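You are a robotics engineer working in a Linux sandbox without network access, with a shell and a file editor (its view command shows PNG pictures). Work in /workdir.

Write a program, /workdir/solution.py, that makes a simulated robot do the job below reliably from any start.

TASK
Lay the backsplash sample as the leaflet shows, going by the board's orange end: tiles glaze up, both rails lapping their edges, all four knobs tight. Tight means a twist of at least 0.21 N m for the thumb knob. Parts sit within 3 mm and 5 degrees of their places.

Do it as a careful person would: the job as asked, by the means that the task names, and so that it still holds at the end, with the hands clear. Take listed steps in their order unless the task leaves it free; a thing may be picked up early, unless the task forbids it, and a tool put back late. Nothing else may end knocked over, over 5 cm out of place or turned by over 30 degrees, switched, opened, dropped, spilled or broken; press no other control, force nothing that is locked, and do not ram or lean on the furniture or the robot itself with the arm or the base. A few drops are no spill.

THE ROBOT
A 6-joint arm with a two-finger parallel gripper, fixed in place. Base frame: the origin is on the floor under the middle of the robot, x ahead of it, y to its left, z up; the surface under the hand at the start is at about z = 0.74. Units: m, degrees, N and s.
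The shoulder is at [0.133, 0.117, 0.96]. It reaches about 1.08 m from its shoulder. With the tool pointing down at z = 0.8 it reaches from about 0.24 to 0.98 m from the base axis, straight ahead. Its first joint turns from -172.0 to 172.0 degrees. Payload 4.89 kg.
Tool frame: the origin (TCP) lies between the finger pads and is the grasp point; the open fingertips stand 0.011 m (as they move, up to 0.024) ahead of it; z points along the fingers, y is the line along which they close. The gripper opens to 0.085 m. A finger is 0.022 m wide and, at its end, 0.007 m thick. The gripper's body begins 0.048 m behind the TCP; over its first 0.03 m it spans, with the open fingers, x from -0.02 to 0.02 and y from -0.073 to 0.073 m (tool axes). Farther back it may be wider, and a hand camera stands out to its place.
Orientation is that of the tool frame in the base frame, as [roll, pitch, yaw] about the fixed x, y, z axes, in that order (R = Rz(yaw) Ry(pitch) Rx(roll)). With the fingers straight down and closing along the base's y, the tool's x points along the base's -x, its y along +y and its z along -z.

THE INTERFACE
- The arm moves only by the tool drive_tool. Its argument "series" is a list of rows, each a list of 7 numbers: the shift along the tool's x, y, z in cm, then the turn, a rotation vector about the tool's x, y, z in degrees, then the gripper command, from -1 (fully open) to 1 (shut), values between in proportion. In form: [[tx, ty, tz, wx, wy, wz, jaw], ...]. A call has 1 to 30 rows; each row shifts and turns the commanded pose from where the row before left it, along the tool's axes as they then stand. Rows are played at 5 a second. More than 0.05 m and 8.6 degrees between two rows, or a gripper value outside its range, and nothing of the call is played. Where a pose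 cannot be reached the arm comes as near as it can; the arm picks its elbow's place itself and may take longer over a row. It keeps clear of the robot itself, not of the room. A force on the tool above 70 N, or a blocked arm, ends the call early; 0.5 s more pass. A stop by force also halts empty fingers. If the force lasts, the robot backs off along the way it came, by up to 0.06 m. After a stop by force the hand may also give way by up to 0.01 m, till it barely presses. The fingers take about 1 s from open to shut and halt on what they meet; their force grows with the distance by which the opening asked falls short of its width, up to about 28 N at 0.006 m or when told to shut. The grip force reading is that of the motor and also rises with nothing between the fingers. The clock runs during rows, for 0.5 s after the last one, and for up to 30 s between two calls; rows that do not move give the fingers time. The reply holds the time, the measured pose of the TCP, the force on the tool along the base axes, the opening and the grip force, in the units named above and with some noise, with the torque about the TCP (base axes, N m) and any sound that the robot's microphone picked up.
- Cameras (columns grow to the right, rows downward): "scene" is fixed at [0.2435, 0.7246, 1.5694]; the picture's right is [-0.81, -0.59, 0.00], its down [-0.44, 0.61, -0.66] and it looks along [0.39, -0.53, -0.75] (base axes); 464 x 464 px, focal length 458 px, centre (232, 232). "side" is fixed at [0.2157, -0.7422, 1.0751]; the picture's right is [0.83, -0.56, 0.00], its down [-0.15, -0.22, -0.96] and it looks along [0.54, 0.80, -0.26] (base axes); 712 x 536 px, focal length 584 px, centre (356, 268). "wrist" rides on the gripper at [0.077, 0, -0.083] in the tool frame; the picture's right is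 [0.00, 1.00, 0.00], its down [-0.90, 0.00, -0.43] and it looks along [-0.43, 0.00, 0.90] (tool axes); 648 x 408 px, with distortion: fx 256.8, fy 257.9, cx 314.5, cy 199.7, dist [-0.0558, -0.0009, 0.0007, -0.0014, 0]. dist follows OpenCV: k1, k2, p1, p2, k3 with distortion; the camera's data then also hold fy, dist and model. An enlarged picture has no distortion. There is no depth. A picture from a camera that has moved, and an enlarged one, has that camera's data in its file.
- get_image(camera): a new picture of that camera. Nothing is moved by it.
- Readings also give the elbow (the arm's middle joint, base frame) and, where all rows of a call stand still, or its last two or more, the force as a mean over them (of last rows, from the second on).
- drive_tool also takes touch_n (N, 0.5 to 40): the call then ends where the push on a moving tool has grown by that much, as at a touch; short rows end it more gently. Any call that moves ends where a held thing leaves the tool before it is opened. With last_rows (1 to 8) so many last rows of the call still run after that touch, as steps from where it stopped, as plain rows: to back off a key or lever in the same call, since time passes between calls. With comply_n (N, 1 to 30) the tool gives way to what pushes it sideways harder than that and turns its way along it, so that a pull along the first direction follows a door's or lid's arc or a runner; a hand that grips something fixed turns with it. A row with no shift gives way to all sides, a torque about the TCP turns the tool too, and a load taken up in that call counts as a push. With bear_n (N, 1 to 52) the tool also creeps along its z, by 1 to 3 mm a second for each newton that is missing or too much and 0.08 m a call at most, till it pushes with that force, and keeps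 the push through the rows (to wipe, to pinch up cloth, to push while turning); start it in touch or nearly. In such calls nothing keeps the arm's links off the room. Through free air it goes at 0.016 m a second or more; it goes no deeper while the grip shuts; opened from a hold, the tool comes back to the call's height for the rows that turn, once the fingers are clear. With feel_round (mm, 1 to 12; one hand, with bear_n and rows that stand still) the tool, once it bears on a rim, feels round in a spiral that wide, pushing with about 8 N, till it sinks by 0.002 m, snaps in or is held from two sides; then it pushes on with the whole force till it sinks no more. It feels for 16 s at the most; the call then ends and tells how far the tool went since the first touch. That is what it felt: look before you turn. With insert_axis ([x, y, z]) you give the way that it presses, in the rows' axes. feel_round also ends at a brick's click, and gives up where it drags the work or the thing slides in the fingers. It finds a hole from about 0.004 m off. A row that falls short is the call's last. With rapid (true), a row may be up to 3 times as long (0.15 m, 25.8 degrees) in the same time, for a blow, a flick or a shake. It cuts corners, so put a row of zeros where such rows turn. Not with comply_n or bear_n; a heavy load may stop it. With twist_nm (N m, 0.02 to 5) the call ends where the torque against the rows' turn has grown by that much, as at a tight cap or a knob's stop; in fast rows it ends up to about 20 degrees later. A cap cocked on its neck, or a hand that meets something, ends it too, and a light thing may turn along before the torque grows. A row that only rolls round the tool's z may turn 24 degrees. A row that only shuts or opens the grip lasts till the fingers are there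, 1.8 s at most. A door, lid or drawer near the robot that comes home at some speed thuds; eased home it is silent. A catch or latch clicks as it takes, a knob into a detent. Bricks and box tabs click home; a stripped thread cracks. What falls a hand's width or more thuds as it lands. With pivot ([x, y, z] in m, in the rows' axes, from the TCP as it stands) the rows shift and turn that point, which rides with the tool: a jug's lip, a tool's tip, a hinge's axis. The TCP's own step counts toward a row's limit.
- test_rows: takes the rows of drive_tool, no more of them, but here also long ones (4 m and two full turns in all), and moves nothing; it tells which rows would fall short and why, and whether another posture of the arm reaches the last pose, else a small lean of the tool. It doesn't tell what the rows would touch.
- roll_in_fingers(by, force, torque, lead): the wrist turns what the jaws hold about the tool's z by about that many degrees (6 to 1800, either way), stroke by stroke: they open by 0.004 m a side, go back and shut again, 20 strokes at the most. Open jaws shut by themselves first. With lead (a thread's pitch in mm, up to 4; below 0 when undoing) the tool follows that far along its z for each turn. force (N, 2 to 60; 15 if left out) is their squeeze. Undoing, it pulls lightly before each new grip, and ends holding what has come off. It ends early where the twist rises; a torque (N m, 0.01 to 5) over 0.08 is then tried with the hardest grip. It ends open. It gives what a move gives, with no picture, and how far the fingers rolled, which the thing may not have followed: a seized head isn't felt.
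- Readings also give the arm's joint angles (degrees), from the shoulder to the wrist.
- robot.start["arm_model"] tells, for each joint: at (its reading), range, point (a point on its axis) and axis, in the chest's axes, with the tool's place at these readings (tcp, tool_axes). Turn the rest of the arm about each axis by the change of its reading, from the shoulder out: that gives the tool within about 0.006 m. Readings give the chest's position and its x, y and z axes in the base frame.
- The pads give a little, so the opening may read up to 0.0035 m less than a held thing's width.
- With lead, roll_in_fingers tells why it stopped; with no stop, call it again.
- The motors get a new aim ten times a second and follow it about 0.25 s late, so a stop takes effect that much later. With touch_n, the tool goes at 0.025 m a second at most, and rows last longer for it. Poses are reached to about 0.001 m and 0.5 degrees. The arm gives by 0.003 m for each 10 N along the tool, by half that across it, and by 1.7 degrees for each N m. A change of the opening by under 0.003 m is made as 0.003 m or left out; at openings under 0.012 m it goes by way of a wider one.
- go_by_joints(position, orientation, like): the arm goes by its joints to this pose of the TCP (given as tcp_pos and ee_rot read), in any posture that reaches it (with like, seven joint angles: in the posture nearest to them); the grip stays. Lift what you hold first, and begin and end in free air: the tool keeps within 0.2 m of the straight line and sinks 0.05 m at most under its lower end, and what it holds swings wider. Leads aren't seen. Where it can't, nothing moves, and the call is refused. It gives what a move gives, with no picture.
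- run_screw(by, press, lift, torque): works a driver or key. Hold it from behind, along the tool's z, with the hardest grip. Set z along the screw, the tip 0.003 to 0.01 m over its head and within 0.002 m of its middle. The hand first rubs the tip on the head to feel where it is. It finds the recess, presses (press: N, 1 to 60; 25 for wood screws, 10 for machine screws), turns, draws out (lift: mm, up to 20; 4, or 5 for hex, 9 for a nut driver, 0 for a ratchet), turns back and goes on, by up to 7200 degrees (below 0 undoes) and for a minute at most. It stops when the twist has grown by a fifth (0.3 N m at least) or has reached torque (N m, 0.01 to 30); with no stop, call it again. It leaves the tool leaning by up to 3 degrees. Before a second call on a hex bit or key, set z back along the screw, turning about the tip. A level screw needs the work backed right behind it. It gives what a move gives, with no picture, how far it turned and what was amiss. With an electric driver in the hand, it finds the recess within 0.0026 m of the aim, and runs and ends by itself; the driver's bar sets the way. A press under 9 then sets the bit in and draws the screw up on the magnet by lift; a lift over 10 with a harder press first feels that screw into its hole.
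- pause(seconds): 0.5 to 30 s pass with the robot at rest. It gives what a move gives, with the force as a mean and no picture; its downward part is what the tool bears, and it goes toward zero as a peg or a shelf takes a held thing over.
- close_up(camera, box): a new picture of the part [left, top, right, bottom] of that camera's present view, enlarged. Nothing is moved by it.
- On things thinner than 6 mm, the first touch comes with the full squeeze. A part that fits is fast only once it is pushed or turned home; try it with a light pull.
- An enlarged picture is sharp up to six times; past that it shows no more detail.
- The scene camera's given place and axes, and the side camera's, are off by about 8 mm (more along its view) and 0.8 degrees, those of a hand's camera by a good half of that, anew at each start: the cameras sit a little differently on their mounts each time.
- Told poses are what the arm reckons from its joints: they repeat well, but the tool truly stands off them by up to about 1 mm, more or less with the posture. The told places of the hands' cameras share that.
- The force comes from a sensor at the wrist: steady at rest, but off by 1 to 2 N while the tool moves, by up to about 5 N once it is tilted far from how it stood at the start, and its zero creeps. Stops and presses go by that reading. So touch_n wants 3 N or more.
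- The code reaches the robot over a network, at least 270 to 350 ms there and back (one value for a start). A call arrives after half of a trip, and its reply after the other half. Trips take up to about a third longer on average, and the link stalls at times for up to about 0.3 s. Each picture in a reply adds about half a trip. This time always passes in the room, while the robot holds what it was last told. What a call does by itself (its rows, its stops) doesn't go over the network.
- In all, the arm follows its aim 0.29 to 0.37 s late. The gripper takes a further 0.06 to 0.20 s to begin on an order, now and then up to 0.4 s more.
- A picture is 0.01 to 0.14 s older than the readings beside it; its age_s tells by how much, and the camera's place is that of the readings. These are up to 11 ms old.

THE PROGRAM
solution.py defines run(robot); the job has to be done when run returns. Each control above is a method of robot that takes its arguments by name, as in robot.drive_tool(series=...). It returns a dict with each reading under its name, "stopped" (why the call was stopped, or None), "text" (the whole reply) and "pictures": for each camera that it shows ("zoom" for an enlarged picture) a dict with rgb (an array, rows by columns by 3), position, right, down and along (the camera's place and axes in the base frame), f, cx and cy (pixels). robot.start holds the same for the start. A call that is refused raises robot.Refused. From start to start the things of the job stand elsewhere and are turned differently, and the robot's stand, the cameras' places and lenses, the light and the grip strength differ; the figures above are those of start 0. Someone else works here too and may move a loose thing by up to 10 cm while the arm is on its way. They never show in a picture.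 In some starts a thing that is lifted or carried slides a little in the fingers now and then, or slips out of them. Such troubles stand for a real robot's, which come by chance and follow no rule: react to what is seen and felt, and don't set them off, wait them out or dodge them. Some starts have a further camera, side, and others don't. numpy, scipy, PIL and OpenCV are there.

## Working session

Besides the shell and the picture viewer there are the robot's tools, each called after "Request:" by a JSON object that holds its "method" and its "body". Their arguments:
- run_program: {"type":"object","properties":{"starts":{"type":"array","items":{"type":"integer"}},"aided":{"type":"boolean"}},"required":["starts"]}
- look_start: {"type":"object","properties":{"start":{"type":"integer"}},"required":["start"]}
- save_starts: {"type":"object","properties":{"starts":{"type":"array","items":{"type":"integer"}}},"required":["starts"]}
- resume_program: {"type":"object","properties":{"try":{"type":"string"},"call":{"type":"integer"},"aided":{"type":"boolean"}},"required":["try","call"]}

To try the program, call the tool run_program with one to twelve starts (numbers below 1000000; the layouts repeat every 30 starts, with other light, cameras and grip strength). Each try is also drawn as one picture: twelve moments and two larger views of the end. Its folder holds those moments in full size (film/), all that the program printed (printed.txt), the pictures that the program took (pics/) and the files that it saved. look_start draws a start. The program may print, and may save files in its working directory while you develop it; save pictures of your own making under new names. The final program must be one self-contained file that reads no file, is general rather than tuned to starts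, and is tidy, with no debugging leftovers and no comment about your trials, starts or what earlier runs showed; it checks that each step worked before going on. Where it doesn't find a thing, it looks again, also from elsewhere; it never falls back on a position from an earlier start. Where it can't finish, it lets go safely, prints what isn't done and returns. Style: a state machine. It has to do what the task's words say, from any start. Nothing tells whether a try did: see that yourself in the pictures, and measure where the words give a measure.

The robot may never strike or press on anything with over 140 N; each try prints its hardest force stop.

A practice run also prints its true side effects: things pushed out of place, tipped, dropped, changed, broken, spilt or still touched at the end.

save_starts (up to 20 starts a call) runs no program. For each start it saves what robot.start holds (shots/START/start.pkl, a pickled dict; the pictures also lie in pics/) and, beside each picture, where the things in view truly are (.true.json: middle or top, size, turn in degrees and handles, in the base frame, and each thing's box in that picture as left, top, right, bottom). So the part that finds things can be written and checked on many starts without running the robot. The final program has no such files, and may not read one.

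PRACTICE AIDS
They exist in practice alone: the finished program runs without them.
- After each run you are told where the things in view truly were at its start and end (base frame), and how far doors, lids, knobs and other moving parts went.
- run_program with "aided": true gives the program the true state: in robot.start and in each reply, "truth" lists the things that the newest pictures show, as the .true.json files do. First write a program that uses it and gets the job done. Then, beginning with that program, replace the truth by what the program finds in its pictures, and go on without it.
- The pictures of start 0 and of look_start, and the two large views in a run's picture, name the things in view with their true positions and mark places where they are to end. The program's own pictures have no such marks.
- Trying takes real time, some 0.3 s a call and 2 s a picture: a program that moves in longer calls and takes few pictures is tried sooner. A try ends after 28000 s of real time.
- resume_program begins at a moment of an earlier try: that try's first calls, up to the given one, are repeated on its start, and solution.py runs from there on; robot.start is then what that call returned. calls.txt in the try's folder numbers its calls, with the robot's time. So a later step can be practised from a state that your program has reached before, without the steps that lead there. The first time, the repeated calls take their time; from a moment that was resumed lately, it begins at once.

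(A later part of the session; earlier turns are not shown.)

```bash
cd /workdir && sed -n 88,125p src/b_vision.py; cat src/e_table.py
```

```text
    corners = np.array([(xs[0], ys[0], 0), (xs[1], ys[0], 0), (xs[1], ys[1], 0), (xs[0], ys[1], 0)])
    for start, end in zip(corners, np.roll(corners, -1, axis=0)):
        along = unit(end - start)
        outward = np.cross(along, UP)
        beyond = (eye - start) @ outward
        if beyond > 0.1 * eye[2]:
            shift, step, weight = -depth * UP - 0.25 * rounding * outward, near_step, near_weight
        else:
            grazing = unit(eye[2] * outward - beyond * UP)
            shift, step, weight = rounding * (grazing - outward - UP), far_step, 1.0
        edges.append(straight_edge(start + inset * along + shift, end - inset * along + shift,
                                   outward, step, weight))
    return edges


def part_edges(kind, eye):
    """The edges of a part that show from the eye, all in the part's frame."""
    length, width, _ = SIZE[kind]
    bloom = BLOOM if kind in ("liner", "white", "rail") else 0.0
    xs, ys = [(-size / 2 - bloom, size / 2 + bloom) for size in (length, width)]
    if kind in TILES:
        clay_shows = 0.02 if kind == "liner" else 0.4  # in shade, clay is as dark as the black glaze
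        return joined(block_edges(xs, ys, eye, GLAZE_ROUND, GLAZE_DEPTH, ANY_STEP, REDDER, clay_shows, 0.003))
    if kind == "rail":
        holes = [round_edge([x, y, 0.0], RAIL_HOLE_RADIUS - BLOOM, BRIGHTER, 2.0) for x, y in RAIL_HOLES]
        return joined(block_edges(xs, ys, eye, 0.0, 0.0, ANY_STEP, ANY_STEP, 0.5, 0.002) + holes)
    rim = round_edge(np.zeros(3), width / 2, BRIGHTER, 2.0, 72)
    facing = rim.outward @ eye > width / 2
    rim.points[facing, 2] = -KNOB_GRIP_HEIGHT
    rim.weight[facing] *= 0.3
    return joined([rim, round_edge(np.zeros(3), KNOB_BORE_RADIUS, ANY_STEP, 2.0)])


def prism(outline, top, bottom, rounding=0.0, warm=False):
    """A convex piece of a part: its faces, and points along its edges with the two faces at each."""
    upper, lower = [np.column_stack([outline[:, :2], np.full(len(outline), z)]) for z in (top, bottom)]
    ahead = np.roll(upper, -1, axis=0) - upper
    sides, rows = unit(np.cross(ahead, UP)), []
# ---------------------------------------------------------------------------------------------
# What lies where, and how a part can be got at
# ---------------------------------------------------------------------------------------------

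# A grasp's tool frame and its attitude, in which the part is to be set down, are in the part's frame.
Grasp = namedtuple("Grasp", "tool width opening attitude cost")
Plan = namedtuple("Plan", "cost part grasp shift blockers")

GRIP_DEPTH, SHALLOW_DEPTHS, LEANING_DEPTH = 0.006, (0.0045, 0.0036), 0.0105
ANY_LEADS = {"knob": (0.0,), "blue": (0.0, 0.01, -0.01), "rail": (0.0, 0.02, -0.02, 0.04, -0.04),
             **dict.fromkeys(("liner", "green", "white"), (0.0, 0.012, -0.012, 0.03, -0.03))}
FINGER_PLAY, WIDE_PLAY = 0.006, 0.016
LEAFLET_MARGIN, WRIST_ROOM = 0.012, 0.11
BLOCKER_COST = 0.3
SUNK = 0.004
LEAST_ROOM, AMPLE_ROOM = 0.006, 0.026
NO_SHIFT = np.zeros((1, 3))
DRAGS = np.array([length * heading(angle) for length in np.arange(0.008, 0.22, 0.008)
                  for angle in range(0, 360, 10)])


def hand_bodies(opening):
    return [*gripper_bodies(opening), CAMERA_AND_WRIST]


def hand_points(opening):
    return np.vstack(hand_bodies(opening))


def turns_for(kind, attitude):
    """The ways round in which the fingers can close on a part's upper face."""
    return range(0, 360, min(180, SAME_AFTER[kind]) if attitude[2, 2] else 180)


def straight_grasps(kind, attitude, leads, shallow=False):
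    """Grasps square to the upper face, led off its middle toward the camera."""
    face, (length, width, height) = upper_face(kind, attitude)
    depth, play = (height / 2 + 0.003, FINGER_PLAY + 0.002) if kind == "knob" else (GRIP_DEPTH, FINGER_PLAY)
    choices = itertools.product(turns_for(kind, attitude), leads, (depth, *(SHALLOW_DEPTHS if shallow else ())))
    return [Grasp(face.nudged(np.zeros(3), turn * UP) @ Frame([-lead, 0.0, tip_ahead(width) - reach], FINGERS_DOWN),
                  width, width + play, attitude, 0.5 * abs(lead) + 10 * (depth - reach))
            for turn, lead, reach in choices if abs(lead) < length / 2]


def turning_grasps(part):
    """Leaning grasps for a quarter turn about the fingers' line: upright if that does it, else on end."""
    lean = 45 if SIZE[part.kind][0] > 0.1 else 55  # a short part on end leaves the camera little room
    for lying in (UPRIGHT, part.attitude):
        face, (_, width, _) = upper_face(part.kind, lying)
        grasps = []
        for turn in turns_for(part.kind, lying):
            corner = face.nudged(-LEANING_DEPTH * UP, turn * UP)
            tool = (corner @ Frame(np.zeros(3), FINGERS_DOWN @ rotation([0.0, lean, 0.0]))).nudged(
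                [FINGER_HALF_WIDTH, 0.0, -tip_ahead(width)])
            _, across, ahead = (part.frame @ tool).R[2]
            if ahead < -0.4 and abs(across) < 0.4:
                attitude = UPRIGHT if lying is UPRIGHT else corner.R @ rotation([0.0, 90.0, 0.0])
                grasps.append(Grasp(tool, width, min(WIDE_OPEN, width + WIDE_PLAY), attitude, abs(across)))
        if grasps:
            break
    return grasps


def grasp_pose(part, grasp):
    tool = part.frame @ grasp.tool
    return pose_of(tool, bearing_of(tool.p))


def askew(pose):
    """How far the wrist is rolled from its middle."""
    return abs(pose.yaw - bearing_of(pose.p))


def leads_for(slot):
    """How far off its middle a part may be gripped."""
    if slot.kind == "rail":
        return (0.04,)  # brings the nearer hole into the camera's view
    if slot.kind in ("knob", "blue"):
        return (0.0,)
    by_stud = any(abs(slot.x - x) < 0.02 and abs(slot.y - y) < 0.05 for x, y in STUDS)
    return (0.012, -0.012) if by_stud else (0.0, 0.012, -0.012)


class Table:
    """The board, the leaflet, the loose parts and the laid ones."""

    def __init__(self):
        self.z = TABLE_Z
        self.outline = self.board = self.leaflet = None
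        self.loose, self.laid, self.misled = [], [], []

    @property
    def open_slots(self):
        return [slot for slot in SLOTS if slot not in self.laid]

    def seat(self, slot):
        return self.board @ seat_of(slot)

    def laid_bodies(self, but=None):
        return [self.seat(slot).outer(body_of(slot.kind)) for slot in self.laid if slot != but]

    def stud_bodies(self):
        return [self.board.outer(stud) for stud in STUD_BODIES]

    def board_body(self):
        return self.board.outer(BOARD_BODY + RIB_HEIGHT * UP * (BOARD_BODY[:, 2:] == 0))

    def bodies(self, but=None):
        """The board, what is on it and the loose parts."""
        return [self.board_body(), *self.stud_bodies(), *self.laid_bodies(but),
                *[part.body for part in self.loose if part is not but]]

    def obstacles(self, but=None):
        """Bodies with the loose parts that they belong to (None for what stays put)."""
        fixed = [self.board_body(), self.leaflet.outer(LEAFLET_BODY), *self.stud_bodies(), *self.laid_bodies()]
        return [(body, None) for body in fixed] + [(part.body, part) for part in self.loose if part is not but]

    def lies_flat(self, part):
        """Whether a part lies on the bare table, the right way up."""
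        return part.upright and part.body[:, 2].max() < self.z + SIZE[part.kind][2] + 0.002

    def is_raised(self, part):
        return part.body[:, 2].min() > self.z + 0.002

    def admits(self, part):
        """Whether a part can lie like this, without being sunk into the table or anything fixed on it."""
        for body in (self.board.outer(BOARD_BODY), *self.laid_bodies()):
            low = below(part.body, body[:, 2].max() - SUNK)
            if len(low) and gap(low, body)[0] < -SUNK:
                return False
        studs = self.board.outer([(x, y, z) for x, y in STUDS for z in np.arange(0, STUD_HEIGHT - SUNK, 0.003)])
        return part.body[:, 2].min() > self.z - SUNK and not encloses(part.kind, part.frame.inner(studs))

    def knows(self, part):
        """Whether a sighting is just another one of a known part."""
        place, raised = part.top.p, self.is_raised(part)
        for other in self.loose + [Part(slot.kind, self.seat(slot)) for slot in self.laid]:
            x, y, _ = abs(other.top.inner(place))
            alike = (other.kind == part.kind and x < max(0.023, SIZE[part.kind][0] / 4) and y < 0.023
                     and abs(wrap(part.top.angle - other.top.angle, min(180, SAME_AFTER[part.kind]))) < 20)
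            if other is not part and (alike or not raised and gap(place[None], other.body)[0] < 0):
                return True
        return False

    def missing(self):
        """How many parts of each kind are neither laid nor known to lie loose."""
        return Counter(slot.kind for slot in self.open_slots) - Counter(part.kind for part in self.loose)

    def sightings(self, mosaic, rise, on_board, upset):
        """Scores and parts for all that looks like a missing kind, lying this high over the table."""
        board = cells_under(self.board_body())
        allowed = (cv2.dilate(board, np.ones((21, 21))) > 0 if on_board
                   else cv2.erode(cells_under(self.outline), np.ones((21, 21) if rise else (9, 9))) > board)
        return [(score, resting(kind, attitude, x, y, self.z + rise, angle))
                for kind in self.missing() for attitude in (attitudes_of(kind) if upset else [UPRIGHT])
                for score, x, y, angle in
                mosaic.find_parts(kind, attitude, mosaic.looks_of(kind, attitude, on_board), allowed)]

    def doubt(self, part):
        """What speaks against a sighting: that the like has misled here before, or that black parts are near."""
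        place, black = part.top.p, [slot for slot in self.laid if slot.kind in ("liner", "knob")]
        by_black = part.kind == "knob" and any(
            gap(place[None], self.seat(slot).outer(body_of(slot.kind)))[0] < 0.015 for slot in black)
        return (0.15 * sum(np.linalg.norm((place - spot)[:2]) < 0.015 for spot in self.misled) + 0.2 * by_black
                + 0.05 * (not part.upright) + 0.05 * self.is_raised(part))

    def take_in(self, sightings, least):
        """Takes the best sightings for the missing parts."""
        rated = [(score - self.doubt(part), part) for score, part in sightings]
        for score, part in sorted(rated, key=lambda sighting: -sighting[0]):
            if score > least and part.kind in self.missing() and part not in self.loose and not self.knows(part):
                self.loose.append(part)

    def slot_under(self, part):
        """The open slot that a loose part nearly lies in, if any."""
        for slot in self.open_slots:
            off = self.seat(slot).inverse() @ part.frame
            if (slot.kind == part.kind and part.upright and np.linalg.norm(off.p[:2]) < 0.007 and abs(off.p[2]) < 0.015
                    and abs(wrap(off.angle, SAME_AFTER[slot.kind])) < 8):
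                return slot
        return None

    def travel_floor(self):
        """The height above which hand and load pass over everything but the leaflet."""
        if self.board is None:
            return self.z + 0.06
        return max(body[:, 2].max() for body in self.bodies()) + 0.007

    def clear_of_leaflet(self, pose, points):
        if self.leaflet is None:
            return True
        return (leaflet_distance(self.leaflet, pose.outer(points)) > LEAFLET_MARGIN
                and leaflet_distance(self.leaflet, np.array(pose.wrist()[1:])) > 0.065 + LEAFLET_MARGIN)

    def allows(self, pose, points, floor=0.0):
        """Whether the arm reaches the pose, these points of the tool being clear and above a floor."""
        return (pose.within_reach() and self.clear_of_leaflet(pose, points)
                and pose.outer(points)[:, 2].min() >= floor and pose.wrist()[1][2] > self.z + WRIST_ROOM)

    def lets_pass(self, pose, opening, but, shift=NO_SHIFT[0]):
        """Whether the hand can come down to the pose and make the shift, meeting no part but the given one."""
        for body, piece in itertools.product(self.bodies(but), hand_bodies(opening)):
            low = below(pose.outer(piece), body[:, 2].max() + 0.002)
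            if len(low) and gap(low, body, [shift], swept=True)[0] < 0.001:
                return False
        return True

    def has_room(self, pose, opening, part):
        """Whether the hand can get to this pose at a part, and away from it again."""
        points = hand_points(opening)
        lift = max(self.travel_floor(), part.body[:, 2].max() + 0.007) - pose.outer(points)[:, 2].min()
        return (self.allows(pose, points, self.z + 0.0005) and self.allows(pose.shifted(lift * UP), points)
                and self.lets_pass(pose, opening, part))

    def turning_grasp(self, part):
        """The best grasp with room for it that brings an upset part nearer to upright, if there is one."""
        choices = [(grasp_pose(part, grasp), grasp) for grasp in ([] if part.upright else turning_grasps(part))]
        choices.sort(key=lambda choice: choice[1].cost + 0.0005 * askew(choice[0]))
        return next((grasp for pose, grasp in choices if self.has_room(pose, grasp.opening, part)), None)

    def bears(self, body, shifts, margin):
        """For each shift, whether the body's middle lies on the table, that far from its edge."""
        return np.array([cv2.pointPolygonTest(self.outline, tuple(place), True) > margin
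                         for place in (body.mean(axis=0) + shifts)[:, :2].tolist()])

    def plan(self, part, leads, shifts, keep=()):
        """The cheapest way to a grasp: a drag by one of the shifts, after clearing other parts away."""
        body, length = part.body, np.linalg.norm(shifts, axis=1)
        moving, bottom = length > 0, body[:, 2].min()
        others = [(other, owner) for other, owner in self.obstacles(part)
                  if gap(body, other)[0] < length.max() + 0.04]
        price = np.array([np.inf if owner is None or owner in keep
                          else BLOCKER_COST * (1.5 if owner.kind == "rail" else 1) for _, owner in others])
        crossed = np.zeros((len(others), len(shifts)), bool)
        for row, (other, _) in zip(crossed, others):
            if moving.any() and other[:, 2].max() > bottom + 0.002:
                row |= gap(body, other, shifts, swept=True) < min(0.005, gap(body, other)[0] - 0.0005)
        base = np.where(~moving | self.bears(body, shifts, 0.04), length + 0.05 * moving, np.inf)
        best = Plan(np.inf, part, None, None, [])
        for grasp in straight_grasps(part.kind, part.attitude, leads, not self.lies_flat(part)):
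            pose, points = grasp_pose(part, grasp), hand_points(grasp.opening)
            fingers = [pose.outer(finger[finger[:, 2] > 0]) for finger in finger_bodies(grasp.opening)]
            if askew(pose) > 135 or np.vstack(fingers)[:, 2].min() < self.z + 0.001:
                continue
            blocked = crossed.copy()
            for finger, (row, (other, _)) in itertools.product(fingers, zip(blocked, others)):
                if other[:, 2].max() > finger[:, 2].min() - 0.0005:
                    row |= gap(finger, other, shifts) < np.where(moving, 0.007, 0.0012)
            costs = base + np.where(blocked, price[:, None], 0).sum(axis=0) + 0.00005 * askew(pose) + grasp.cost
            costs[radius_of(pose.p + shifts) > UPRIGHT_REACH - 0.012 * moving] = np.inf
            for index in np.argsort(costs):
                if costs[index] >= best.cost:
                    break
                if self.clear_of_leaflet(pose.shifted(shifts[index]), points):
                    blockers = [owner for hit, (_, owner) in zip(blocked[:, index], others) if hit]
                    best = Plan(costs[index], part, grasp, shifts[index] if moving[index] else None, blockers)
        return best

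    def best_plan(self, parts, leads, keep=()):
        """The plan for the part that is easiest to get; drags are weighed only where needed."""
        for shifts in (NO_SHIFT, np.vstack([NO_SHIFT, DRAGS])):
            best = min((self.plan(part, leads, shifts, keep) for part in parts), key=lambda plan: plan.cost)
            if best.cost < BLOCKER_COST:
                break
        if best.cost == np.inf:
            raise Trouble(f"no way shows to get at the {best.part.kind} part")
        return best

    def free_spots(self, part, attitude, reserved=()):
        """The part set down on the bare table in an attitude: the nearer and the roomier, the earlier."""
        places = lattice(np.arange(0.3, 1.0, 0.012), np.arange(-0.8, 0.96, 0.012), (0.0,))
        farthest = UPRIGHT_REACH - (0.03 if attitude[2, 2] > 0.5 else 0.12)
        places = places[(radius_of(places) < farthest) & (radius_of(places) > 0.4)]
        spots, present = [], angle_of(part.frame.R @ attitude[:, 1]) - 90
        for angle in range(0, 360, 15 if part.kind == "rail" else 45):
            body, free = resting(part.kind, attitude, 0.0, 0.0, self.z, angle).body, places
            for corner in body[::max(1, len(body) // 8)]:
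                free = free[self.bears(corner[None], free, 0.015 if part.kind == "rail" else 0.035)]
            room = np.full(len(free), AMPLE_ROOM)
            for other in [other for other, _ in self.obstacles()] + list(reserved):
                room = np.minimum(room, gap(body, other, free))
                free, room = free[room > LEAST_ROOM], room[room > LEAST_ROOM]
            costs = (np.linalg.norm(free[:, :2] - part.frame.p[:2], axis=1) + 30 * (AMPLE_ROOM - room)
                     + 0.0005 * abs(wrap(angle - present)))
            spots += [(cost, x, y, angle) for cost, (x, y, _) in zip(costs, free)]
        return (resting(part.kind, attitude, x, y, self.z, angle) for _, x, y, angle in sorted(spots))
```

```bash
cd /workdir && cat src/f_hand.py
```

```text
# ---------------------------------------------------------------------------------------------
# The hand at work
# ---------------------------------------------------------------------------------------------

WHOLE_VIEW, CLOSE_VIEW = (0, 0, 648, 408), (108, 10, 540, 282)
LOAD_VIEWS = {"rail": (0, 0, 648, 408), "knob": (214, 160, 414, 320), **dict.fromkeys(TILES, (60, 20, 588, 380))}
PRESS = 0.002


class Hand:
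    """Travels over the table, looks, grips, sets down and drags."""

    def __init__(self, arm, table):
        self.arm, self.table = arm, table
        self.load = None  # the part that is held, in the tool's frame
        self.grasp = None
        self.shunned = []  # spots where the load couldn't be set down

    def points(self):
        points = hand_points(self.arm.width)
        if self.load is None:
            return points
        body = body_of(self.load.kind)
        return np.vstack([points, *[self.load.frame.outer(body * [share, 1, 1]) for share in (1, 0.7, 0.4)]])

    def over(self, pose, points=None):
        """The pose raised to the height for travel."""
        lowest = pose.outer(self.points() if points is None else points)[:, 2].min()
        return pose.shifted(max(0.0, self.table.travel_floor() - lowest) * UP)

    def rise(self):
        above = self.over(self.arm.pose)
        if above.p[2] > self.arm.pose.p[2] + 0.001:
            self.arm.move(above, 0.015)

    def rise_and_grip(self, opening):
        if opening != self.arm.opening:
            self.rise()
            self.arm.grip(opening)

    def travel(self, goal):
        """Goes to the place over the goal, drawing back and up where the leaflet is in the way."""
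        start, end = self.over(self.arm.pose), self.over(goal)
        points, floor = self.points(), self.table.travel_floor() - 0.003
        step = 0.035 if self.load is None else 0.025
        routes = []
        for back, up in itertools.product((0.0, 0.04, 0.08, 0.14, 0.22, 0.3), (0.0, 0.03, 0.08)):
            bends = [pose.shifted(up * UP - back * heading(bearing_of(pose.p))) for pose in (start, end)]
            stops = [start, *(bends if back or up else []), end]
            route = [self.over(pose, points) for here, there in zip(stops, stops[1:])
                     for pose in here.steps_to(there, step)]
            routes.append((sum(not self.table.allows(pose, points, floor) for pose in route), route))
            if not routes[-1][0]:
                break
        lift = self.arm.pose.steps_to(start, 0.015) if start.p[2] > self.arm.pose.p[2] + 0.001 else []
        self.arm.follow(lift + min(routes, key=lambda route: route[0])[1])

    def descend(self, pose, points, tolerance):
        """Comes down to the pose through what should be free air, and settles there."""
        if self.arm.move(pose, 0.005, TOUCH_N + 1.5):
            raise Trouble("something is in the way under the hand")
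        self.arm.settle(pose, points, tolerance)

    def look_at(self, point, turn=0.0, distance=0.105):
        """A close picture of a point, leaning the tool as far as reach and leaflet ask for."""
        self.rise_and_grip(WIDE_OPEN)
        bearing, points = bearing_of(point), hand_points(WIDE_OPEN)
        for farther, lean, swing in itertools.product((0.0, 0.05, 0.1), range(0, 41, 8), (0, 25, -25, 50, -50)):
            pose = Pose(point, bearing + turn, leaning(lean, bearing + swing))
            pose = pose.shifted(-(distance + farther) * pose.R[:, 2])
            if self.table.allows(pose, points, self.table.travel_floor()):
                self.travel(pose)
                return self.arm.look(CLOSE_VIEW)
        raise Trouble("a place is out of the hand camera's reach")

    def pick(self, part, grasp):
        """Grips a part; over an upright one, a last picture corrects the aim."""
        arm = self.arm
        self.travel(grasp_pose(part, grasp))
        arm.grip(grasp.opening)
        if part.upright:
            view = arm.look(LOAD_VIEWS["rail" if part.kind == "rail" else "blue"])
            covers = self.table.bodies(part)[1:] if self.table.lies_flat(part) else []
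            fit = fit_part([view], part.kind, part.frame, LYING, 0.003, covers)
            if fit.support < 0.5:
                raise Trouble(f"the {part.kind} part is no longer in its place")
            part.frame = fit.frame
        pose, fingers = grasp_pose(part, grasp), np.vstack(finger_bodies(grasp.opening))
        self.descend(pose.shifted((part.body[:, 2].max() + 0.002 - pose.outer(fingers)[:, 2].min()) * UP),
                     fingers, 0.0005)
        if arm.move(pose, 0.002, TOUCH_N):
            raise Trouble(f"the fingers land on something at the {part.kind} part")
        arm.grip(0.0)
        if not -0.0036 < arm.width - grasp.width < 0.0022:
            raise Trouble(f"the {part.kind} part isn't in the fingers as it should be")
        self.load, self.grasp, self.shunned = Part(part.kind, grasp.tool.inverse()), grasp, []
        self.load.frame.p[2] = arm.tool.inner(part.frame.p)[2]
        self.table.loose.remove(part)

    def holds(self):
        return self.load is not None and self.arm.opening == 0 and self.arm.width > 0.008

    def see_load(self, view):
        """How the load sits in the fingers, by this picture."""
        kind = self.load.kind
        spread = (0.004, 0.0015, 1e-5, 1e-3, 1e-3, 1e-3 if kind == "knob" else 1.0)
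        fit = fit_part([view], kind, view.tool @ self.load.frame, spread, 0.003)
        if not self.holds() or fit.support < CONVINCING:
            raise Trouble(f"the {kind} part has slid in the fingers")
        return view.tool.inverse() @ fit.frame

    def pose_for(self, place):
        """The tool's pose that puts the load on the place; None if the arm can't get there."""
        pose, points = pose_of(place @ self.load.frame.inverse(), bearing_of(place.p)), self.points()
        return pose if all(self.table.allows(stop, points) for stop in (pose, self.over(pose))) else None

    def release(self):
        self.arm.grip(max(self.arm.width + FINGER_PLAY, self.grasp.opening))
        self.load = None

    def park(self, reserved=()):
        """Sets the load down on a free spot of the table. Tells whether there was one."""
        table, load = self.table, Part(self.load.kind, self.arm.tool @ self.load.frame)
        for spot in table.free_spots(load, self.grasp.attitude, reserved):
            pose = self.pose_for(spot.frame)
            if (pose is None or any(np.linalg.norm(spot.frame.p - other) < 0.1 for other in self.shunned)
                    or not table.has_room(pose, self.grasp.opening, spot)
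                    or not spot.upright and table.turning_grasp(spot) is None):
                continue
            self.shunned.append(spot.frame.p)
            self.travel(pose)
            if (self.arm.feel_down(pose) or 0.0) > 0.008 and len(self.shunned) < 3:
                continue
            self.release()
            spot.measured = not spot.upright
            table.loose.append(spot)
            self.rise()
            return True
        return False

    def fingertip_pose(self, part, spots, shift):
        """A pose with the shut fingertips on one of the part's spots, free to make the shift."""
        points, top, bearing = hand_points(0.0), part.top, bearing_of(part.frame.p)
        along = wrap(top.angle - bearing, 180)
        stances = [(0, 0, roll) for roll in (along, 0, 90, -90)]
        for rolls in ((0, -160, 150), (90, -90)):
            stances += itertools.product((12, 20, 28, 35, 42, 48), (0, 20, -20, 40, -40), rolls)
        for spot, (lean, swing, roll) in itertools.product(spots, stances):
            pose = Pose(np.zeros(3), bearing + swing + roll, leaning(lean, bearing + swing))
            hand = pose.outer(points)
            pose = pose.shifted(top.outer(spot) - hand[hand[:, 2] < hand[:, 2].min() + 0.0005].mean(axis=0))
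            stops = (pose, pose.shifted(shift), self.over(pose, points), self.over(pose.shifted(shift), points))
            if (all(self.table.allows(stop, points) for stop in stops)
                    and self.table.lets_pass(pose, 0.0, part, shift)):
                return pose
        raise Trouble(f"the fingertips can't get at the {part.kind} part")

    def touch(self, part, spots, shift=np.zeros(3)):
        """Touches a part with shut fingers. Gives how much higher than expected it is."""
        pose = self.fingertip_pose(part, spots, shift)
        self.rise_and_grip(0.0)
        self.travel(pose)
        height = self.arm.feel_down(pose)
        if height is None:
            raise Trouble(f"the {part.kind} part isn't felt in its place")
        return height

    def drag(self, part, shift):
        """Slides a part along with the fingertips pressed on its top."""
        middle = np.array([0.0, RAIL_HOLES[0][1] if part.kind == "rail" and part.upright else 0.0, 0.0])
        ahead = unit(shift) @ part.top.R * upper_face(part.kind, part.attitude)[1] * [1, 1, 0]
        if abs(self.touch(part, [middle + share * ahead for share in (0.1, 0.0, 0.3)], shift)) > 0.007:
            raise Trouble(f"the {part.kind} part doesn't lie as it seemed to")
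        pressed = self.arm.pose.shifted(-PRESS * UP)
        self.arm.follow([pressed, pressed, *pressed.steps_to(pressed.shifted(shift), 0.005)], pressing=True)
        part.frame, part.measured = Frame(part.frame.p + shift, part.frame.R), False
        self.rise()
```

```bash
cd /workdir && cat src/g_job.py; cat /tmp/newfit.py; cat dev/t21.py
```

```text
# ---------------------------------------------------------------------------------------------
# The job
# ---------------------------------------------------------------------------------------------

# Radius, height, lean and bearing of the tool for each picture of a survey.
SURVEY_STOPS = ([(0.56, 1.13, 0, bearing) for bearing in (-28, 6, 40)]
                + [(0.76, 1.10, 18, bearing) for bearing in (50, 28, 6, -16, -38)])
# Place along the board, turn and distance for each close picture of it.
BOARD_STOPS = [(-0.11, 0, 0.15), (0.11, 0, 0.15), (0.03, 90, 0.15), (0.0, 0, 0.09), (-0.03, -90, 0.15)]
SEATED_HEIGHT, SEATED_SHIFT = 0.0013, 0.0022
KNOB_TORQUE, KNOB_PITCH_MM = 0.3, 1.25
MOST_TROUBLES, MOST_TRIES, MOST_RESEATS = 14, 70, 5
MOSAIC_HEIGHT, SURE_SIGHTING, FAINT_SIGHTING = 0.011, 0.66, 0.42
# Where a fallen part is sought, too: how high it lies over the table, and whether on the board.
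RAISED_LEVELS = [(0.015, False), (BOARD_THICK + 0.003, True), (BOARD_THICK + 0.014, True),
                 (BOARD_THICK + STUD_HEIGHT, True)]


class Job:
    """The state machine: each state is a method that returns the next state."""

    def __init__(self, robot):
        self.arm, self.table = Arm(robot), Table()
        self.hand = Hand(self.arm, self.table)
        self.views, self.surveys, self.sightings, self.upset = [], 0, [], set()
        self.calibrated = self.mapped = False
        self.slot, self.plan, self.reserved, self.no_room = SLOTS[0], None, [], set()
        self.tight, self.reviewed, self.doubts = set(), 0, []
        self.troubles, self.tries, self.reseats = Counter(), Counter(), 0

    def run(self):
        state = self.survey
        while state is not None:
            try:
                state = state()
            except Trouble as trouble:
                print(f"{state.__name__}: {trouble}")
                self.troubles[self.slot] += 1
                self.mapped, self.reviewed, self.doubts = False, 0, []
                state = self.recover if self.troubles[self.slot] <= MOST_TROUBLES else self.give_up

    # ----- finding things

    def survey(self):
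        """Photographs the whole table from above, from other places each time."""
        self.hand.rise_and_grip(WIDE_OPEN)
        if self.table.leaflet is None:
            self.arm.move(self.arm.pose.shifted((SURVEY_STOPS[0][1] - self.arm.pose.p[2]) * UP))
        self.views, aside = [], (0, 7, -7)[self.surveys % 3]
        self.surveys += 1
        for radius, height, lean, bearing in SURVEY_STOPS:
            place = SHOULDER + radius * heading(bearing + aside) + (height - SHOULDER[2]) * UP
            self.hand.travel(Pose(place, bearing + aside, leaning(lean, bearing + aside)))
            self.views.append(self.arm.look(WHOLE_VIEW))
        return self.find_board

    def find_board(self):
        table = self.table
        if table.leaflet is None:
            self.find_leaflet()
        floor = table.z + BOARD_THICK
        found = Mosaic(self.views, floor).find_board()
        if found is not None:
            table.board = level(*found[0], floor, found[1])
        elif table.board is None:
            raise Trouble("the board doesn't show")
        return self.measure_board if self.calibrated else self.calibrate

    def find_leaflet(self):
        found = Mosaic(self.views, self.table.z).find_leaflet()
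        if found is None:
            raise Trouble("the leaflet doesn't show")
        self.table.leaflet = level(*found[0], self.table.z, found[1])

    def board_views(self, stops):
        return [self.hand.look_at(self.table.board.outer([along, 0.0, 0.0]), turn, distance)
                for along, turn, distance in stops]

    def covers(self, view, but=None):
        """What may hide the board or a part on it."""
        load = [] if self.hand.load is None else [view.tool.outer(self.hand.load.body)]
        return self.table.bodies(but)[1:] + load

    def fit_board(self, views, reach, support):
        """Corrects the board's pose from the views. Tells whether the board is there."""
        spread = (reach / 6, reach / 6, 1e-5, 1e-3, 1e-3, 80 * reach)
        fit = fit_edges(views, board_edges, self.table.board, spread, reach, self.covers(views[0]))
        if fit.support > support:
            self.table.board = fit.frame
        return fit.support > support

    def shows_laid(self, views, slot):
        seat = self.table.seat(slot)
        fit = fit_part(views, slot.kind, seat, LYING, 0.003, self.covers(views[0], slot))
        return fit.support > 0.45 and abs(seat.inner(fit.frame.p)).max() < SEATED_SHIFT

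    def calibrate(self):
        """Measures the camera's mount on the board's ribs, and the board's height by touch."""
        table, views = self.table, self.board_views(BOARD_STOPS)
        fit, mount = fit_mount(views, table.board, self.arm.mount)
        if fit.support < CONVINCING:
            table.board = None
            raise Trouble("the board's ribs don't fit the pictures")
        table.board = fit.frame
        pocket = Part("blue", table.board.nudged([SLOTS[1].x, SLOTS[1].y, 0.0]))
        pose = Pose(pocket.frame.p + tip_ahead(0.0) * UP, bearing_of(pocket.frame.p))
        self.arm.grip(0.0)
        self.hand.travel(pose)
        height = self.arm.feel_down(pose, 0.01)
        if height is None or abs(height) > 0.008:
            raise Trouble("the board isn't felt where it shows")
        table.z += height
        fit, self.arm.mount = fit_mount(views, table.board.nudged(height * UP), mount)
        table.board, self.calibrated = fit.frame, True
        for view in self.views:
            view.remount(self.arm.mount)
        self.find_leaflet()
        return self.map_parts

    def measure_board(self):
        views = self.board_views(BOARD_STOPS[:2])
        if not (self.fit_board(views, 0.016, 0.3) and self.fit_board(views, 0.004, 0.6)):
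            raise Trouble("the board's ribs don't fit the pictures")
        return self.map_parts

    def map_parts(self):
        """Finds the loose parts in the survey: flat on the table or, failing that, anywhere and any way up."""
        table, covers = self.table, [self.table.leaflet.outer(LEAFLET_BODY)]
        mosaic = Mosaic(self.views, table.z + MOSAIC_HEIGHT, covers)
        table.loose, table.outline = [], mosaic.table_outline(table.board)
        table.take_in(table.sightings(mosaic, 0.0, False, upset=False), SURE_SIGHTING)
        self.sightings = table.sightings(mosaic, 0.0, False, upset=True)
        for rise, on_board in RAISED_LEVELS if table.missing() else []:
            mosaic = Mosaic(self.views, table.z + MOSAIC_HEIGHT + rise, covers)
            self.sightings += table.sightings(mosaic, rise, on_board, upset=True)
        table.take_in(self.sightings, FAINT_SIGHTING)
        self.mapped = True
        return self.choose

    # ----- getting hold of a part

    def choose(self):
        """Takes up the leaflet's next step, once all that is laid has been found in order."""
        table = self.table
        if not self.mapped:
            return self.survey
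        for part in table.loose:
            if table.slot_under(part) is not None and self.reseats < MOST_RESEATS:
                self.doubts.append(table.slot_under(part))
                table.loose.remove(part)
                break
        if self.doubts:
            self.slot = self.doubts.pop(0)
            return self.check_knob if self.slot.kind == "knob" else self.check
        due = [slot for slot in SLOTS if slot not in table.laid or slot.kind == "knob" and slot not in self.tight]
        tidy = all(table.lies_flat(part) for part in table.loose)
        if tidy and self.reviewed != len(table.laid) and (not due or due[0].kind == "rail"):
            return self.review
        if not due:
            return self.finish
        self.slot = due[0]
        self.tries[self.slot] += 1
        if self.tries[self.slot] > MOST_TRIES:
            return self.give_up
        if max(radius_of(table.board.outer([x, y, 0.0])) for x, y in STUDS) > UPRIGHT_REACH:
            return self.pull_board
        return self.check_knob if self.slot in table.laid else self.make_plan

    def make_plan(self):
        """Picks the part to handle next: one that lies on something, one in the way, or the one due."""
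        table, self.reserved = self.table, []
        keep = [part for part in table.loose if (self.slot, part.kind) in self.no_room]
        strays = sorted((part for part in table.loose if not table.lies_flat(part)),
                        key=lambda part: (part.measured, -part.body[:, 2].max()))
        parts = strays[:1] or [part for part in table.loose if part.kind == self.slot.kind]
        if not parts:
            table.misled = []
            raise Trouble(f"no {self.slot.kind} part shows")
        if strays and not strays[0].measured:
            self.plan = Plan(0.0, strays[0], None, None, [])
            return self.inspect
        if strays:
            self.reserved.append(table.board_body())
            self.plan = Plan(0.0, strays[0], table.turning_grasp(strays[0]), None, [])
            if self.plan.grasp is not None:
                return self.pick
        self.plan = table.best_plan(parts, ANY_LEADS[parts[0].kind] if strays else leads_for(self.slot), keep)
        while self.plan.blockers:
            body, shift, blocker = self.plan.part.body, self.plan.shift, self.plan.blockers[0]
            keep.append(self.plan.part)
            self.reserved.append(body if shift is None else np.vstack([body, body + shift]))
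            self.plan = table.best_plan([blocker], ANY_LEADS[blocker.kind], keep)
        if not self.plan.part.measured:
            return self.inspect
        return self.pick if self.plan.shift is None else self.drag

    def pull_board(self):
        """Draws one end of the board nearer, by its near stud, till the far stud is within reach."""
        table, arm = self.table, self.arm
        x, y = max(STUDS, key=lambda stud: radius_of(table.board.outer([*stud, 0.0])))
        far, near = [table.board.outer([x, side * y, STUD_HEIGHT - 0.009]) for side in (1, -1)]
        shift = (radius_of(far) - UPRIGHT_REACH + 0.004) * heading(bearing_of(far) + 180)
        pose = Pose(near + tip_ahead(0.01) * UP, angle_of(-shift))
        self.hand.travel(pose)
        arm.grip(0.02)
        self.hand.descend(pose, np.zeros((1, 3)), 0.001)
        arm.grip(0.0)
        if arm.width < STUD_RADIUS:
            raise Trouble("the stud isn't in the fingers")
        arm.move(pose.shifted(shift), 0.003, pressing=True)
        arm.grip(0.02)
        self.mapped = False
        return self.survey

    def inspect(self):
        """Measures the planned part, and its neighbours, from close by."""
        table, part = self.table, self.plan.part
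        ends = (-0.12, 0.12) if part.kind == "rail" else (0.0,)
        views = [self.hand.look_at(part.top.outer([end, 0.0, 0.0])) for end in ends]
        fit, least = None, CONVINCING
        if table.lies_flat(part) and part.kind not in self.upset:
            fit = best_fit(views, part, table.bodies(part)[1:])
        if fit is None or fit.support < least:
            views += [self.hand.look_at(part.top.p, turn) for turn in (-70, 70)]
            fit, least = search_pose(views, part, table), PLAUSIBLE
        sighted, stray = part.top.p, not table.lies_flat(part)
        self.sightings = [(score, other) for score, other in self.sightings
                          if other.kind != part.kind or np.linalg.norm((other.top.p - sighted)[:2]) > 0.012]
        part.frame, part.measured = fit.frame, True
        if fit.support < least or not has_colour(views, part.kind, fit.frame) or table.knows(part):
            table.misled.append(sighted)
            table.loose.remove(part)
            if not stray:
                raise Trouble(f"the {part.kind} part isn't where it was seen")
            table.take_in(self.sightings, FAINT_SIGHTING)
            return self.choose
        for other in table.loose:
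            if other is not part and table.lies_flat(other) and gap(part.body, other.body)[0] < 0.04:
                fit = fit_part(views, other.kind, other.frame, LYING, 0.006, table.bodies(other)[1:])
                other.frame = fit.frame if fit.support > CONVINCING else other.frame
        return self.choose

    def drag(self):
        self.hand.drag(self.plan.part, self.plan.shift)
        return self.choose

    def pick(self):
        self.hand.pick(self.plan.part, self.plan.grasp)
        return self.park if self.reserved else self.align

    def park(self):
        if not self.hand.park(self.reserved):
            self.no_room.add((self.slot, self.plan.part.kind))
            raise Trouble(f"the table has no room for the {self.plan.part.kind} part")
        return self.choose

    # ----- laying it

    def fingers_meet(self, pose, bodies):
        """Whether the fingers, as they open at the pose, are over any of the bodies."""
        fingers = [pose.outer(finger) for finger in finger_bodies(self.hand.grasp.opening)]
        return any(gap(finger, body)[0] < 0.001 for finger in fingers for body in bodies)

    def seat_pose(self):
        poses = [self.hand.pose_for(self.table.seat(self.slot).nudged(np.zeros(3), turn * UP))
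                 for turn in range(0, 360, SAME_AFTER[self.slot.kind])]
        poses = [pose for pose in poses if pose is not None and not self.fingers_meet(pose, self.table.stud_bodies())]
        if not poses:
            raise Trouble(f"the {self.slot.kind} part can't be laid with this grip")
        return min(poses, key=askew)

    def grip_depth(self):
        return tip_ahead(self.arm.width) - self.hand.load.frame.p[2]

    def align(self):
        """Brings the load just over its seat, measuring it and the board on the way down."""
        hand, kind = self.hand, self.slot.kind
        hand.travel(self.seat_pose())
        view = self.arm.look(LOAD_VIEWS[kind])
        hand.load.frame = hand.see_load(view)
        around = [self.arm.look(WHOLE_VIEW) if kind == "knob" else view]
        if not self.fit_board(around, 0.003, 0.5) and not any(self.shows_laid(around, slot) for slot in self.table.laid):
            raise Trouble("the board is no longer in its place")
        gate = {"rail": STUD_HEIGHT + 0.0015, "knob": STUD_HEIGHT - SIZE["rail"][2] + 0.0015}.get(
            kind, max(self.grip_depth() + 0.0008, RIB_HEIGHT + 0.0015))
        marks = body_of(kind) * ([0.75, 0, 1] if kind == "rail" else 1)
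        hand.descend(self.seat_pose().shifted(gate * UP), hand.load.frame.outer(marks), 0.0003)
        slide = hand.see_load(self.arm.look(LOAD_VIEWS[kind])).outer(marks) - hand.load.frame.outer(marks)
        self.tries[self.slot] += 1
        return self.align if abs(slide).max() > 0.0012 and self.tries[self.slot] < MOST_TRIES else self.lower

    def lower(self):
        """Lets the load down as far as the fingers can go, and lets go of it."""
        arm, kind, pose = self.arm, self.slot.kind, self.seat_pose()
        if kind == "knob":
            return self.thread
        hemmed = self.fingers_meet(pose, self.table.laid_bodies())
        if kind == "rail" or not hemmed:
            rest = self.grip_depth() + SIZE["blue"][2] - SIZE[kind][2] if hemmed else 0.0
            for _ in range(3 if kind == "rail" else 1):  # a rail that binds on a stud takes another push
                height = arm.feel_down(pose.shifted(rest * UP)) or 0.0
                if height < 0.002:
                    break
            if height > 0.006:
                raise Trouble(f"the {kind} part doesn't go down")
            arm.move(arm.pose.shifted(0.001 * UP))
        self.hand.release()
        self.reseats = 0
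        return self.check

    def check(self):
        """Sees and feels whether the part lies in its seat; one that rests on a rib is slid home."""
        table, slot, seat = self.table, self.slot, self.table.seat(self.slot)
        if slot in table.laid:
            table.laid.remove(slot)
        spots = [(x, RAIL_HOLES[0][1], 0.0) for x in (-0.09, 0.09)] if slot.kind == "rail" else [np.zeros(3)]
        views = [self.hand.look_at(seat.outer(spot), 0, 0.07) for spot in spots]
        fit = fit_part(views, slot.kind, seat, LYING, 0.005, self.covers(views[0]))
        if fit.support < CONVINCING and slot.kind != "rail":
            fit = best_fit(views, Part(slot.kind, seat), self.covers(views[0]))
        self.reseats += 1
        if fit.support < 0.5:
            raise Trouble(f"the {slot.kind} part doesn't show in its seat")
        part, off = Part(slot.kind, fit.frame), (seat.p - fit.frame.p) * [1, 1, 0]
        height = max(self.hand.touch(part, [spot]) for spot in spots)
        if height < SEATED_HEIGHT and abs(off @ seat.R).max() < SEATED_SHIFT:
            table.laid.append(slot)
            self.reseats = 0
            return self.choose
        if slot.kind == "rail" or self.reseats >= MOST_RESEATS:
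            raise Trouble(f"the {slot.kind} part doesn't go into its seat")
        self.hand.drag(part, off + 0.002 * unit(off))
        return self.check

    def thread(self):
        """Feels the held knob onto its stud and starts it."""
        arm, gate, seat = self.arm, self.arm.pose, self.seat_pose()
        stud_top = STUD_HEIGHT - SIZE["rail"][2]
        for offset in [np.zeros(3), *ring(0.0008, 0.0, 6)]:
            if offset.any():
                arm.move(gate.shifted(offset))
                arm.settle(gate.shifted(offset), np.zeros((1, 3)), 0.0003)
            height = arm.feel_down(seat.shifted(offset + (stud_top - 0.003) * UP))
            if height is not None and height < 0.0012:
                self.hand.load = None
                self.table.laid.append(self.slot)
                return self.turn_knob
        raise Trouble("the knob doesn't go onto its stud")

    def turn_knob(self):
        reply = self.arm.roll(by=1800, force=15, torque=KNOB_TORQUE, lead=KNOB_PITCH_MM)
        if "torque asked" in (reply["stopped"] or ""):
            self.tight.add(self.slot)
        self.arm.move(Pose(self.arm.pose.p + 0.014 * UP, self.arm.pose.yaw))
        return self.check_knob

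    def check_knob(self):
        """Sees the knob on its stud and feels how far down it is; till it is tight, grips it anew."""
        table, slot, seat = self.table, self.slot, self.table.seat(self.slot)
        if slot in table.laid:
            table.laid.remove(slot)
        tight, height = slot in self.tight, self.hand.touch(Part("knob", seat), [np.zeros(3)])
        self.tight.discard(slot)
        knob = Part("knob", seat.nudged(height * UP))
        self.hand.rise_and_grip(0.044)
        fit = fit_part([self.arm.look(CLOSE_VIEW)], "knob", knob.frame, LYING, 0.003)
        if fit.support < 0.5 or np.linalg.norm(fit.frame.p - knob.frame.p) > 0.003:
            raise Trouble("the knob doesn't show on its stud")
        table.laid.append(slot)
        if tight and height < SEATED_HEIGHT:
            self.tight.add(slot)
            return self.choose
        self.tries[slot] += 1
        if self.tries[slot] > MOST_TRIES:
            return self.give_up
        poses = [grasp_pose(Part("knob", fit.frame), grasp) for grasp in straight_grasps("knob", UPRIGHT, (0.0,))]
        self.hand.descend(min(poses, key=askew), np.zeros((1, 3)), 0.0004)
        return self.turn_knob

    def review(self):
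        """Looks over all that is laid: before a rail covers the tiles' edges, and at the end."""
        table, views = self.table, self.board_views(BOARD_STOPS[:2])
        if not self.fit_board(views, 0.004, 0.5):
            raise Trouble("the board is no longer in its place")
        self.doubts = [slot for slot in table.laid if not self.shows_laid(views, slot)]
        self.reviewed = len(table.laid)
        return self.choose

    # ----- troubles and the end

    def recover(self):
        """Frees the hand, so that the table can be surveyed afresh."""
        self.arm.wait(1.0)
        if self.hand.load is not None or self.arm.opening == 0 and self.arm.width > 0.003:
            self.upset.add(self.plan.part.kind)
        if self.hand.holds() and not self.hand.park():
            return self.give_up
        self.hand.load = None
        if self.arm.opening == 0 and self.arm.width > 0.003:
            self.arm.grip(self.arm.width + FINGER_PLAY)
        return self.survey

    def withdraw(self):
        self.hand.rise_and_grip(WIDE_OPEN)
        bearing = bearing_of(self.arm.pose.p)
        self.hand.travel(Pose(SHOULDER + 0.5 * heading(bearing) + 0.05 * UP, bearing))

    def finish(self):
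        self.withdraw()
        print("The sample is laid.")

    def give_up(self):
        try:
            if self.hand.holds():
                self.arm.feel_down(self.arm.pose, self.arm.pose.p[2] - self.table.z)
                self.hand.release()
            self.withdraw()
        except Trouble as trouble:
            print(f"give_up: {trouble}")
        left = Counter(slot.kind for slot in SLOTS
                       if slot not in (self.tight if slot.kind == "knob" else self.table.laid))
        print("Not done:", ", ".join(f"{count} {kind}" for kind, count in left.items()) or "the last check")


def run(robot):
    Job(robot).run()
import os
POW=float(os.environ.get('POW',4)); COL=int(os.environ.get('COL',0)); MS=int(os.environ.get('MS',0))
def load_edges(kind,eye):
    e=part_edges(kind,eye); d=np.linalg.norm(e.points-eye,axis=1)
    step=e.step
    if COL and kind in ('green','blue'): step=np.where((abs(e.outward[:,0:1])>.5)&(kind=='green')|(kind=='blue'),REDDER,step)
    return e._replace(weight=e.weight*(d.min()/d)**POW,step=step)
def new(v,kind,L):
    sp=(0.004,0.0015,1e-5,1e-3,1e-3,1e-3 if kind=='knob' else 1.)
    if kind in ('knob','rail'): return fit_part([v],kind,v.tool@L,sp,.003)
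    m=lambda eye:load_edges(kind,eye)
    if not MS: return fit_edges([v],m,v.tool@L,sp,.003)
    a=fit_edges([v],m,v.tool@L,sp,.0012)
    if a.support>.85: return a
    return max(a,fit_edges([v],m,v.tool@L,sp,.003),key=lambda f:f.support)
# load fits on saved align views, against the frame at the pick
import sys; sys.path.insert(0,'/workdir/dev')
from v import *
import v as V
from multiprocessing import Pool
cases=[]
for d in sorted(sum((glob.glob('/workdir/runs/'+g) for g in sys.argv[1].split(',')),[])):
    st=None; first=None; k=0
    for l in open(d+'/log.txt'):
        m=re.match(r'\s*(\S+) (\w+) (\d+) (\w+) call',l)
        if m: st=m[2]; slot=int(m[3]); kind=m[4]; seen=set()
        if ' picked ' in l: first=None; k=0
        m=re.search(r'(\S+)\s+fit (\w+) v \[(\d+)\] sup (\S+)',l)
        if m and st=='align' and m[2]==kind and int(m[3]) not in seen and k<5:
            seen.add(int(m[3])); k+=1
            first=first or int(m[3]); cases.append((d.split('/')[-1],kind,int(m[3]),first,slot))
def old(v,kind,L):
    return fit_part([v],kind,v.tool@L,(0.004,0.0015,1e-5,1e-3,1e-3,1e-3 if kind=='knob' else 1.),.003)
exec(open('/tmp/newfit.py').read())
def one(c):
    run,kind,n,first,slot=c; v=view(run,n); L=F(view(run,first).d['load'][1]); out=[]
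    for f,dx in ((old,0),(new,0),(new,.003),(new,-.003)):
        r=f(v,kind,Frame(L.p+[dx,0,0],L.R)); out+=[((v.tool.inverse()@r.frame).p-L.p)[0]*1000,r.support]
    return c,out
with Pool() as P: R=P.map(one,cases,8)
pickle.dump(R,open('/tmp/R21.pkl','wb'))
for kind in SIZE:
    A=np.array([o for c,o in R if c[1]==kind])
    if len(A): print(kind,len(A),*['| >1mm %d >1.6mm %d sup<.7 %d sd %.2f mean %.2f'%((abs(A[:,i])>1).sum(),(abs(A[:,i])>1.6).sum(),(A[:,i+1]<.7).sum(),1.48*np.median(abs(A[:,i]-np.median(A[:,i]))),np.median(A[:,i])) for i in (0,2,4,6)])
if len(sys.argv)>2:
  for c,o in R:
    if abs(o[2])>1.2 or o[3]<.7: print(*c,np.round(o,2))
import collections
G=collections.defaultdict(list)
for c,o in R: G[c[0],c[1],c[3]].append(o)
for kind in SIZE:
    D=np.array([np.subtract(g[1],g[0]) for k,g in G.items() if k[1]==kind and len(g)>1])
    print(kind,len(D),'pair diff >1.2mm old',(abs(D[:,0])>1.2).sum(),'new',(abs(D[:,2])>1.2).sum(),end=' ; ')
print()
```

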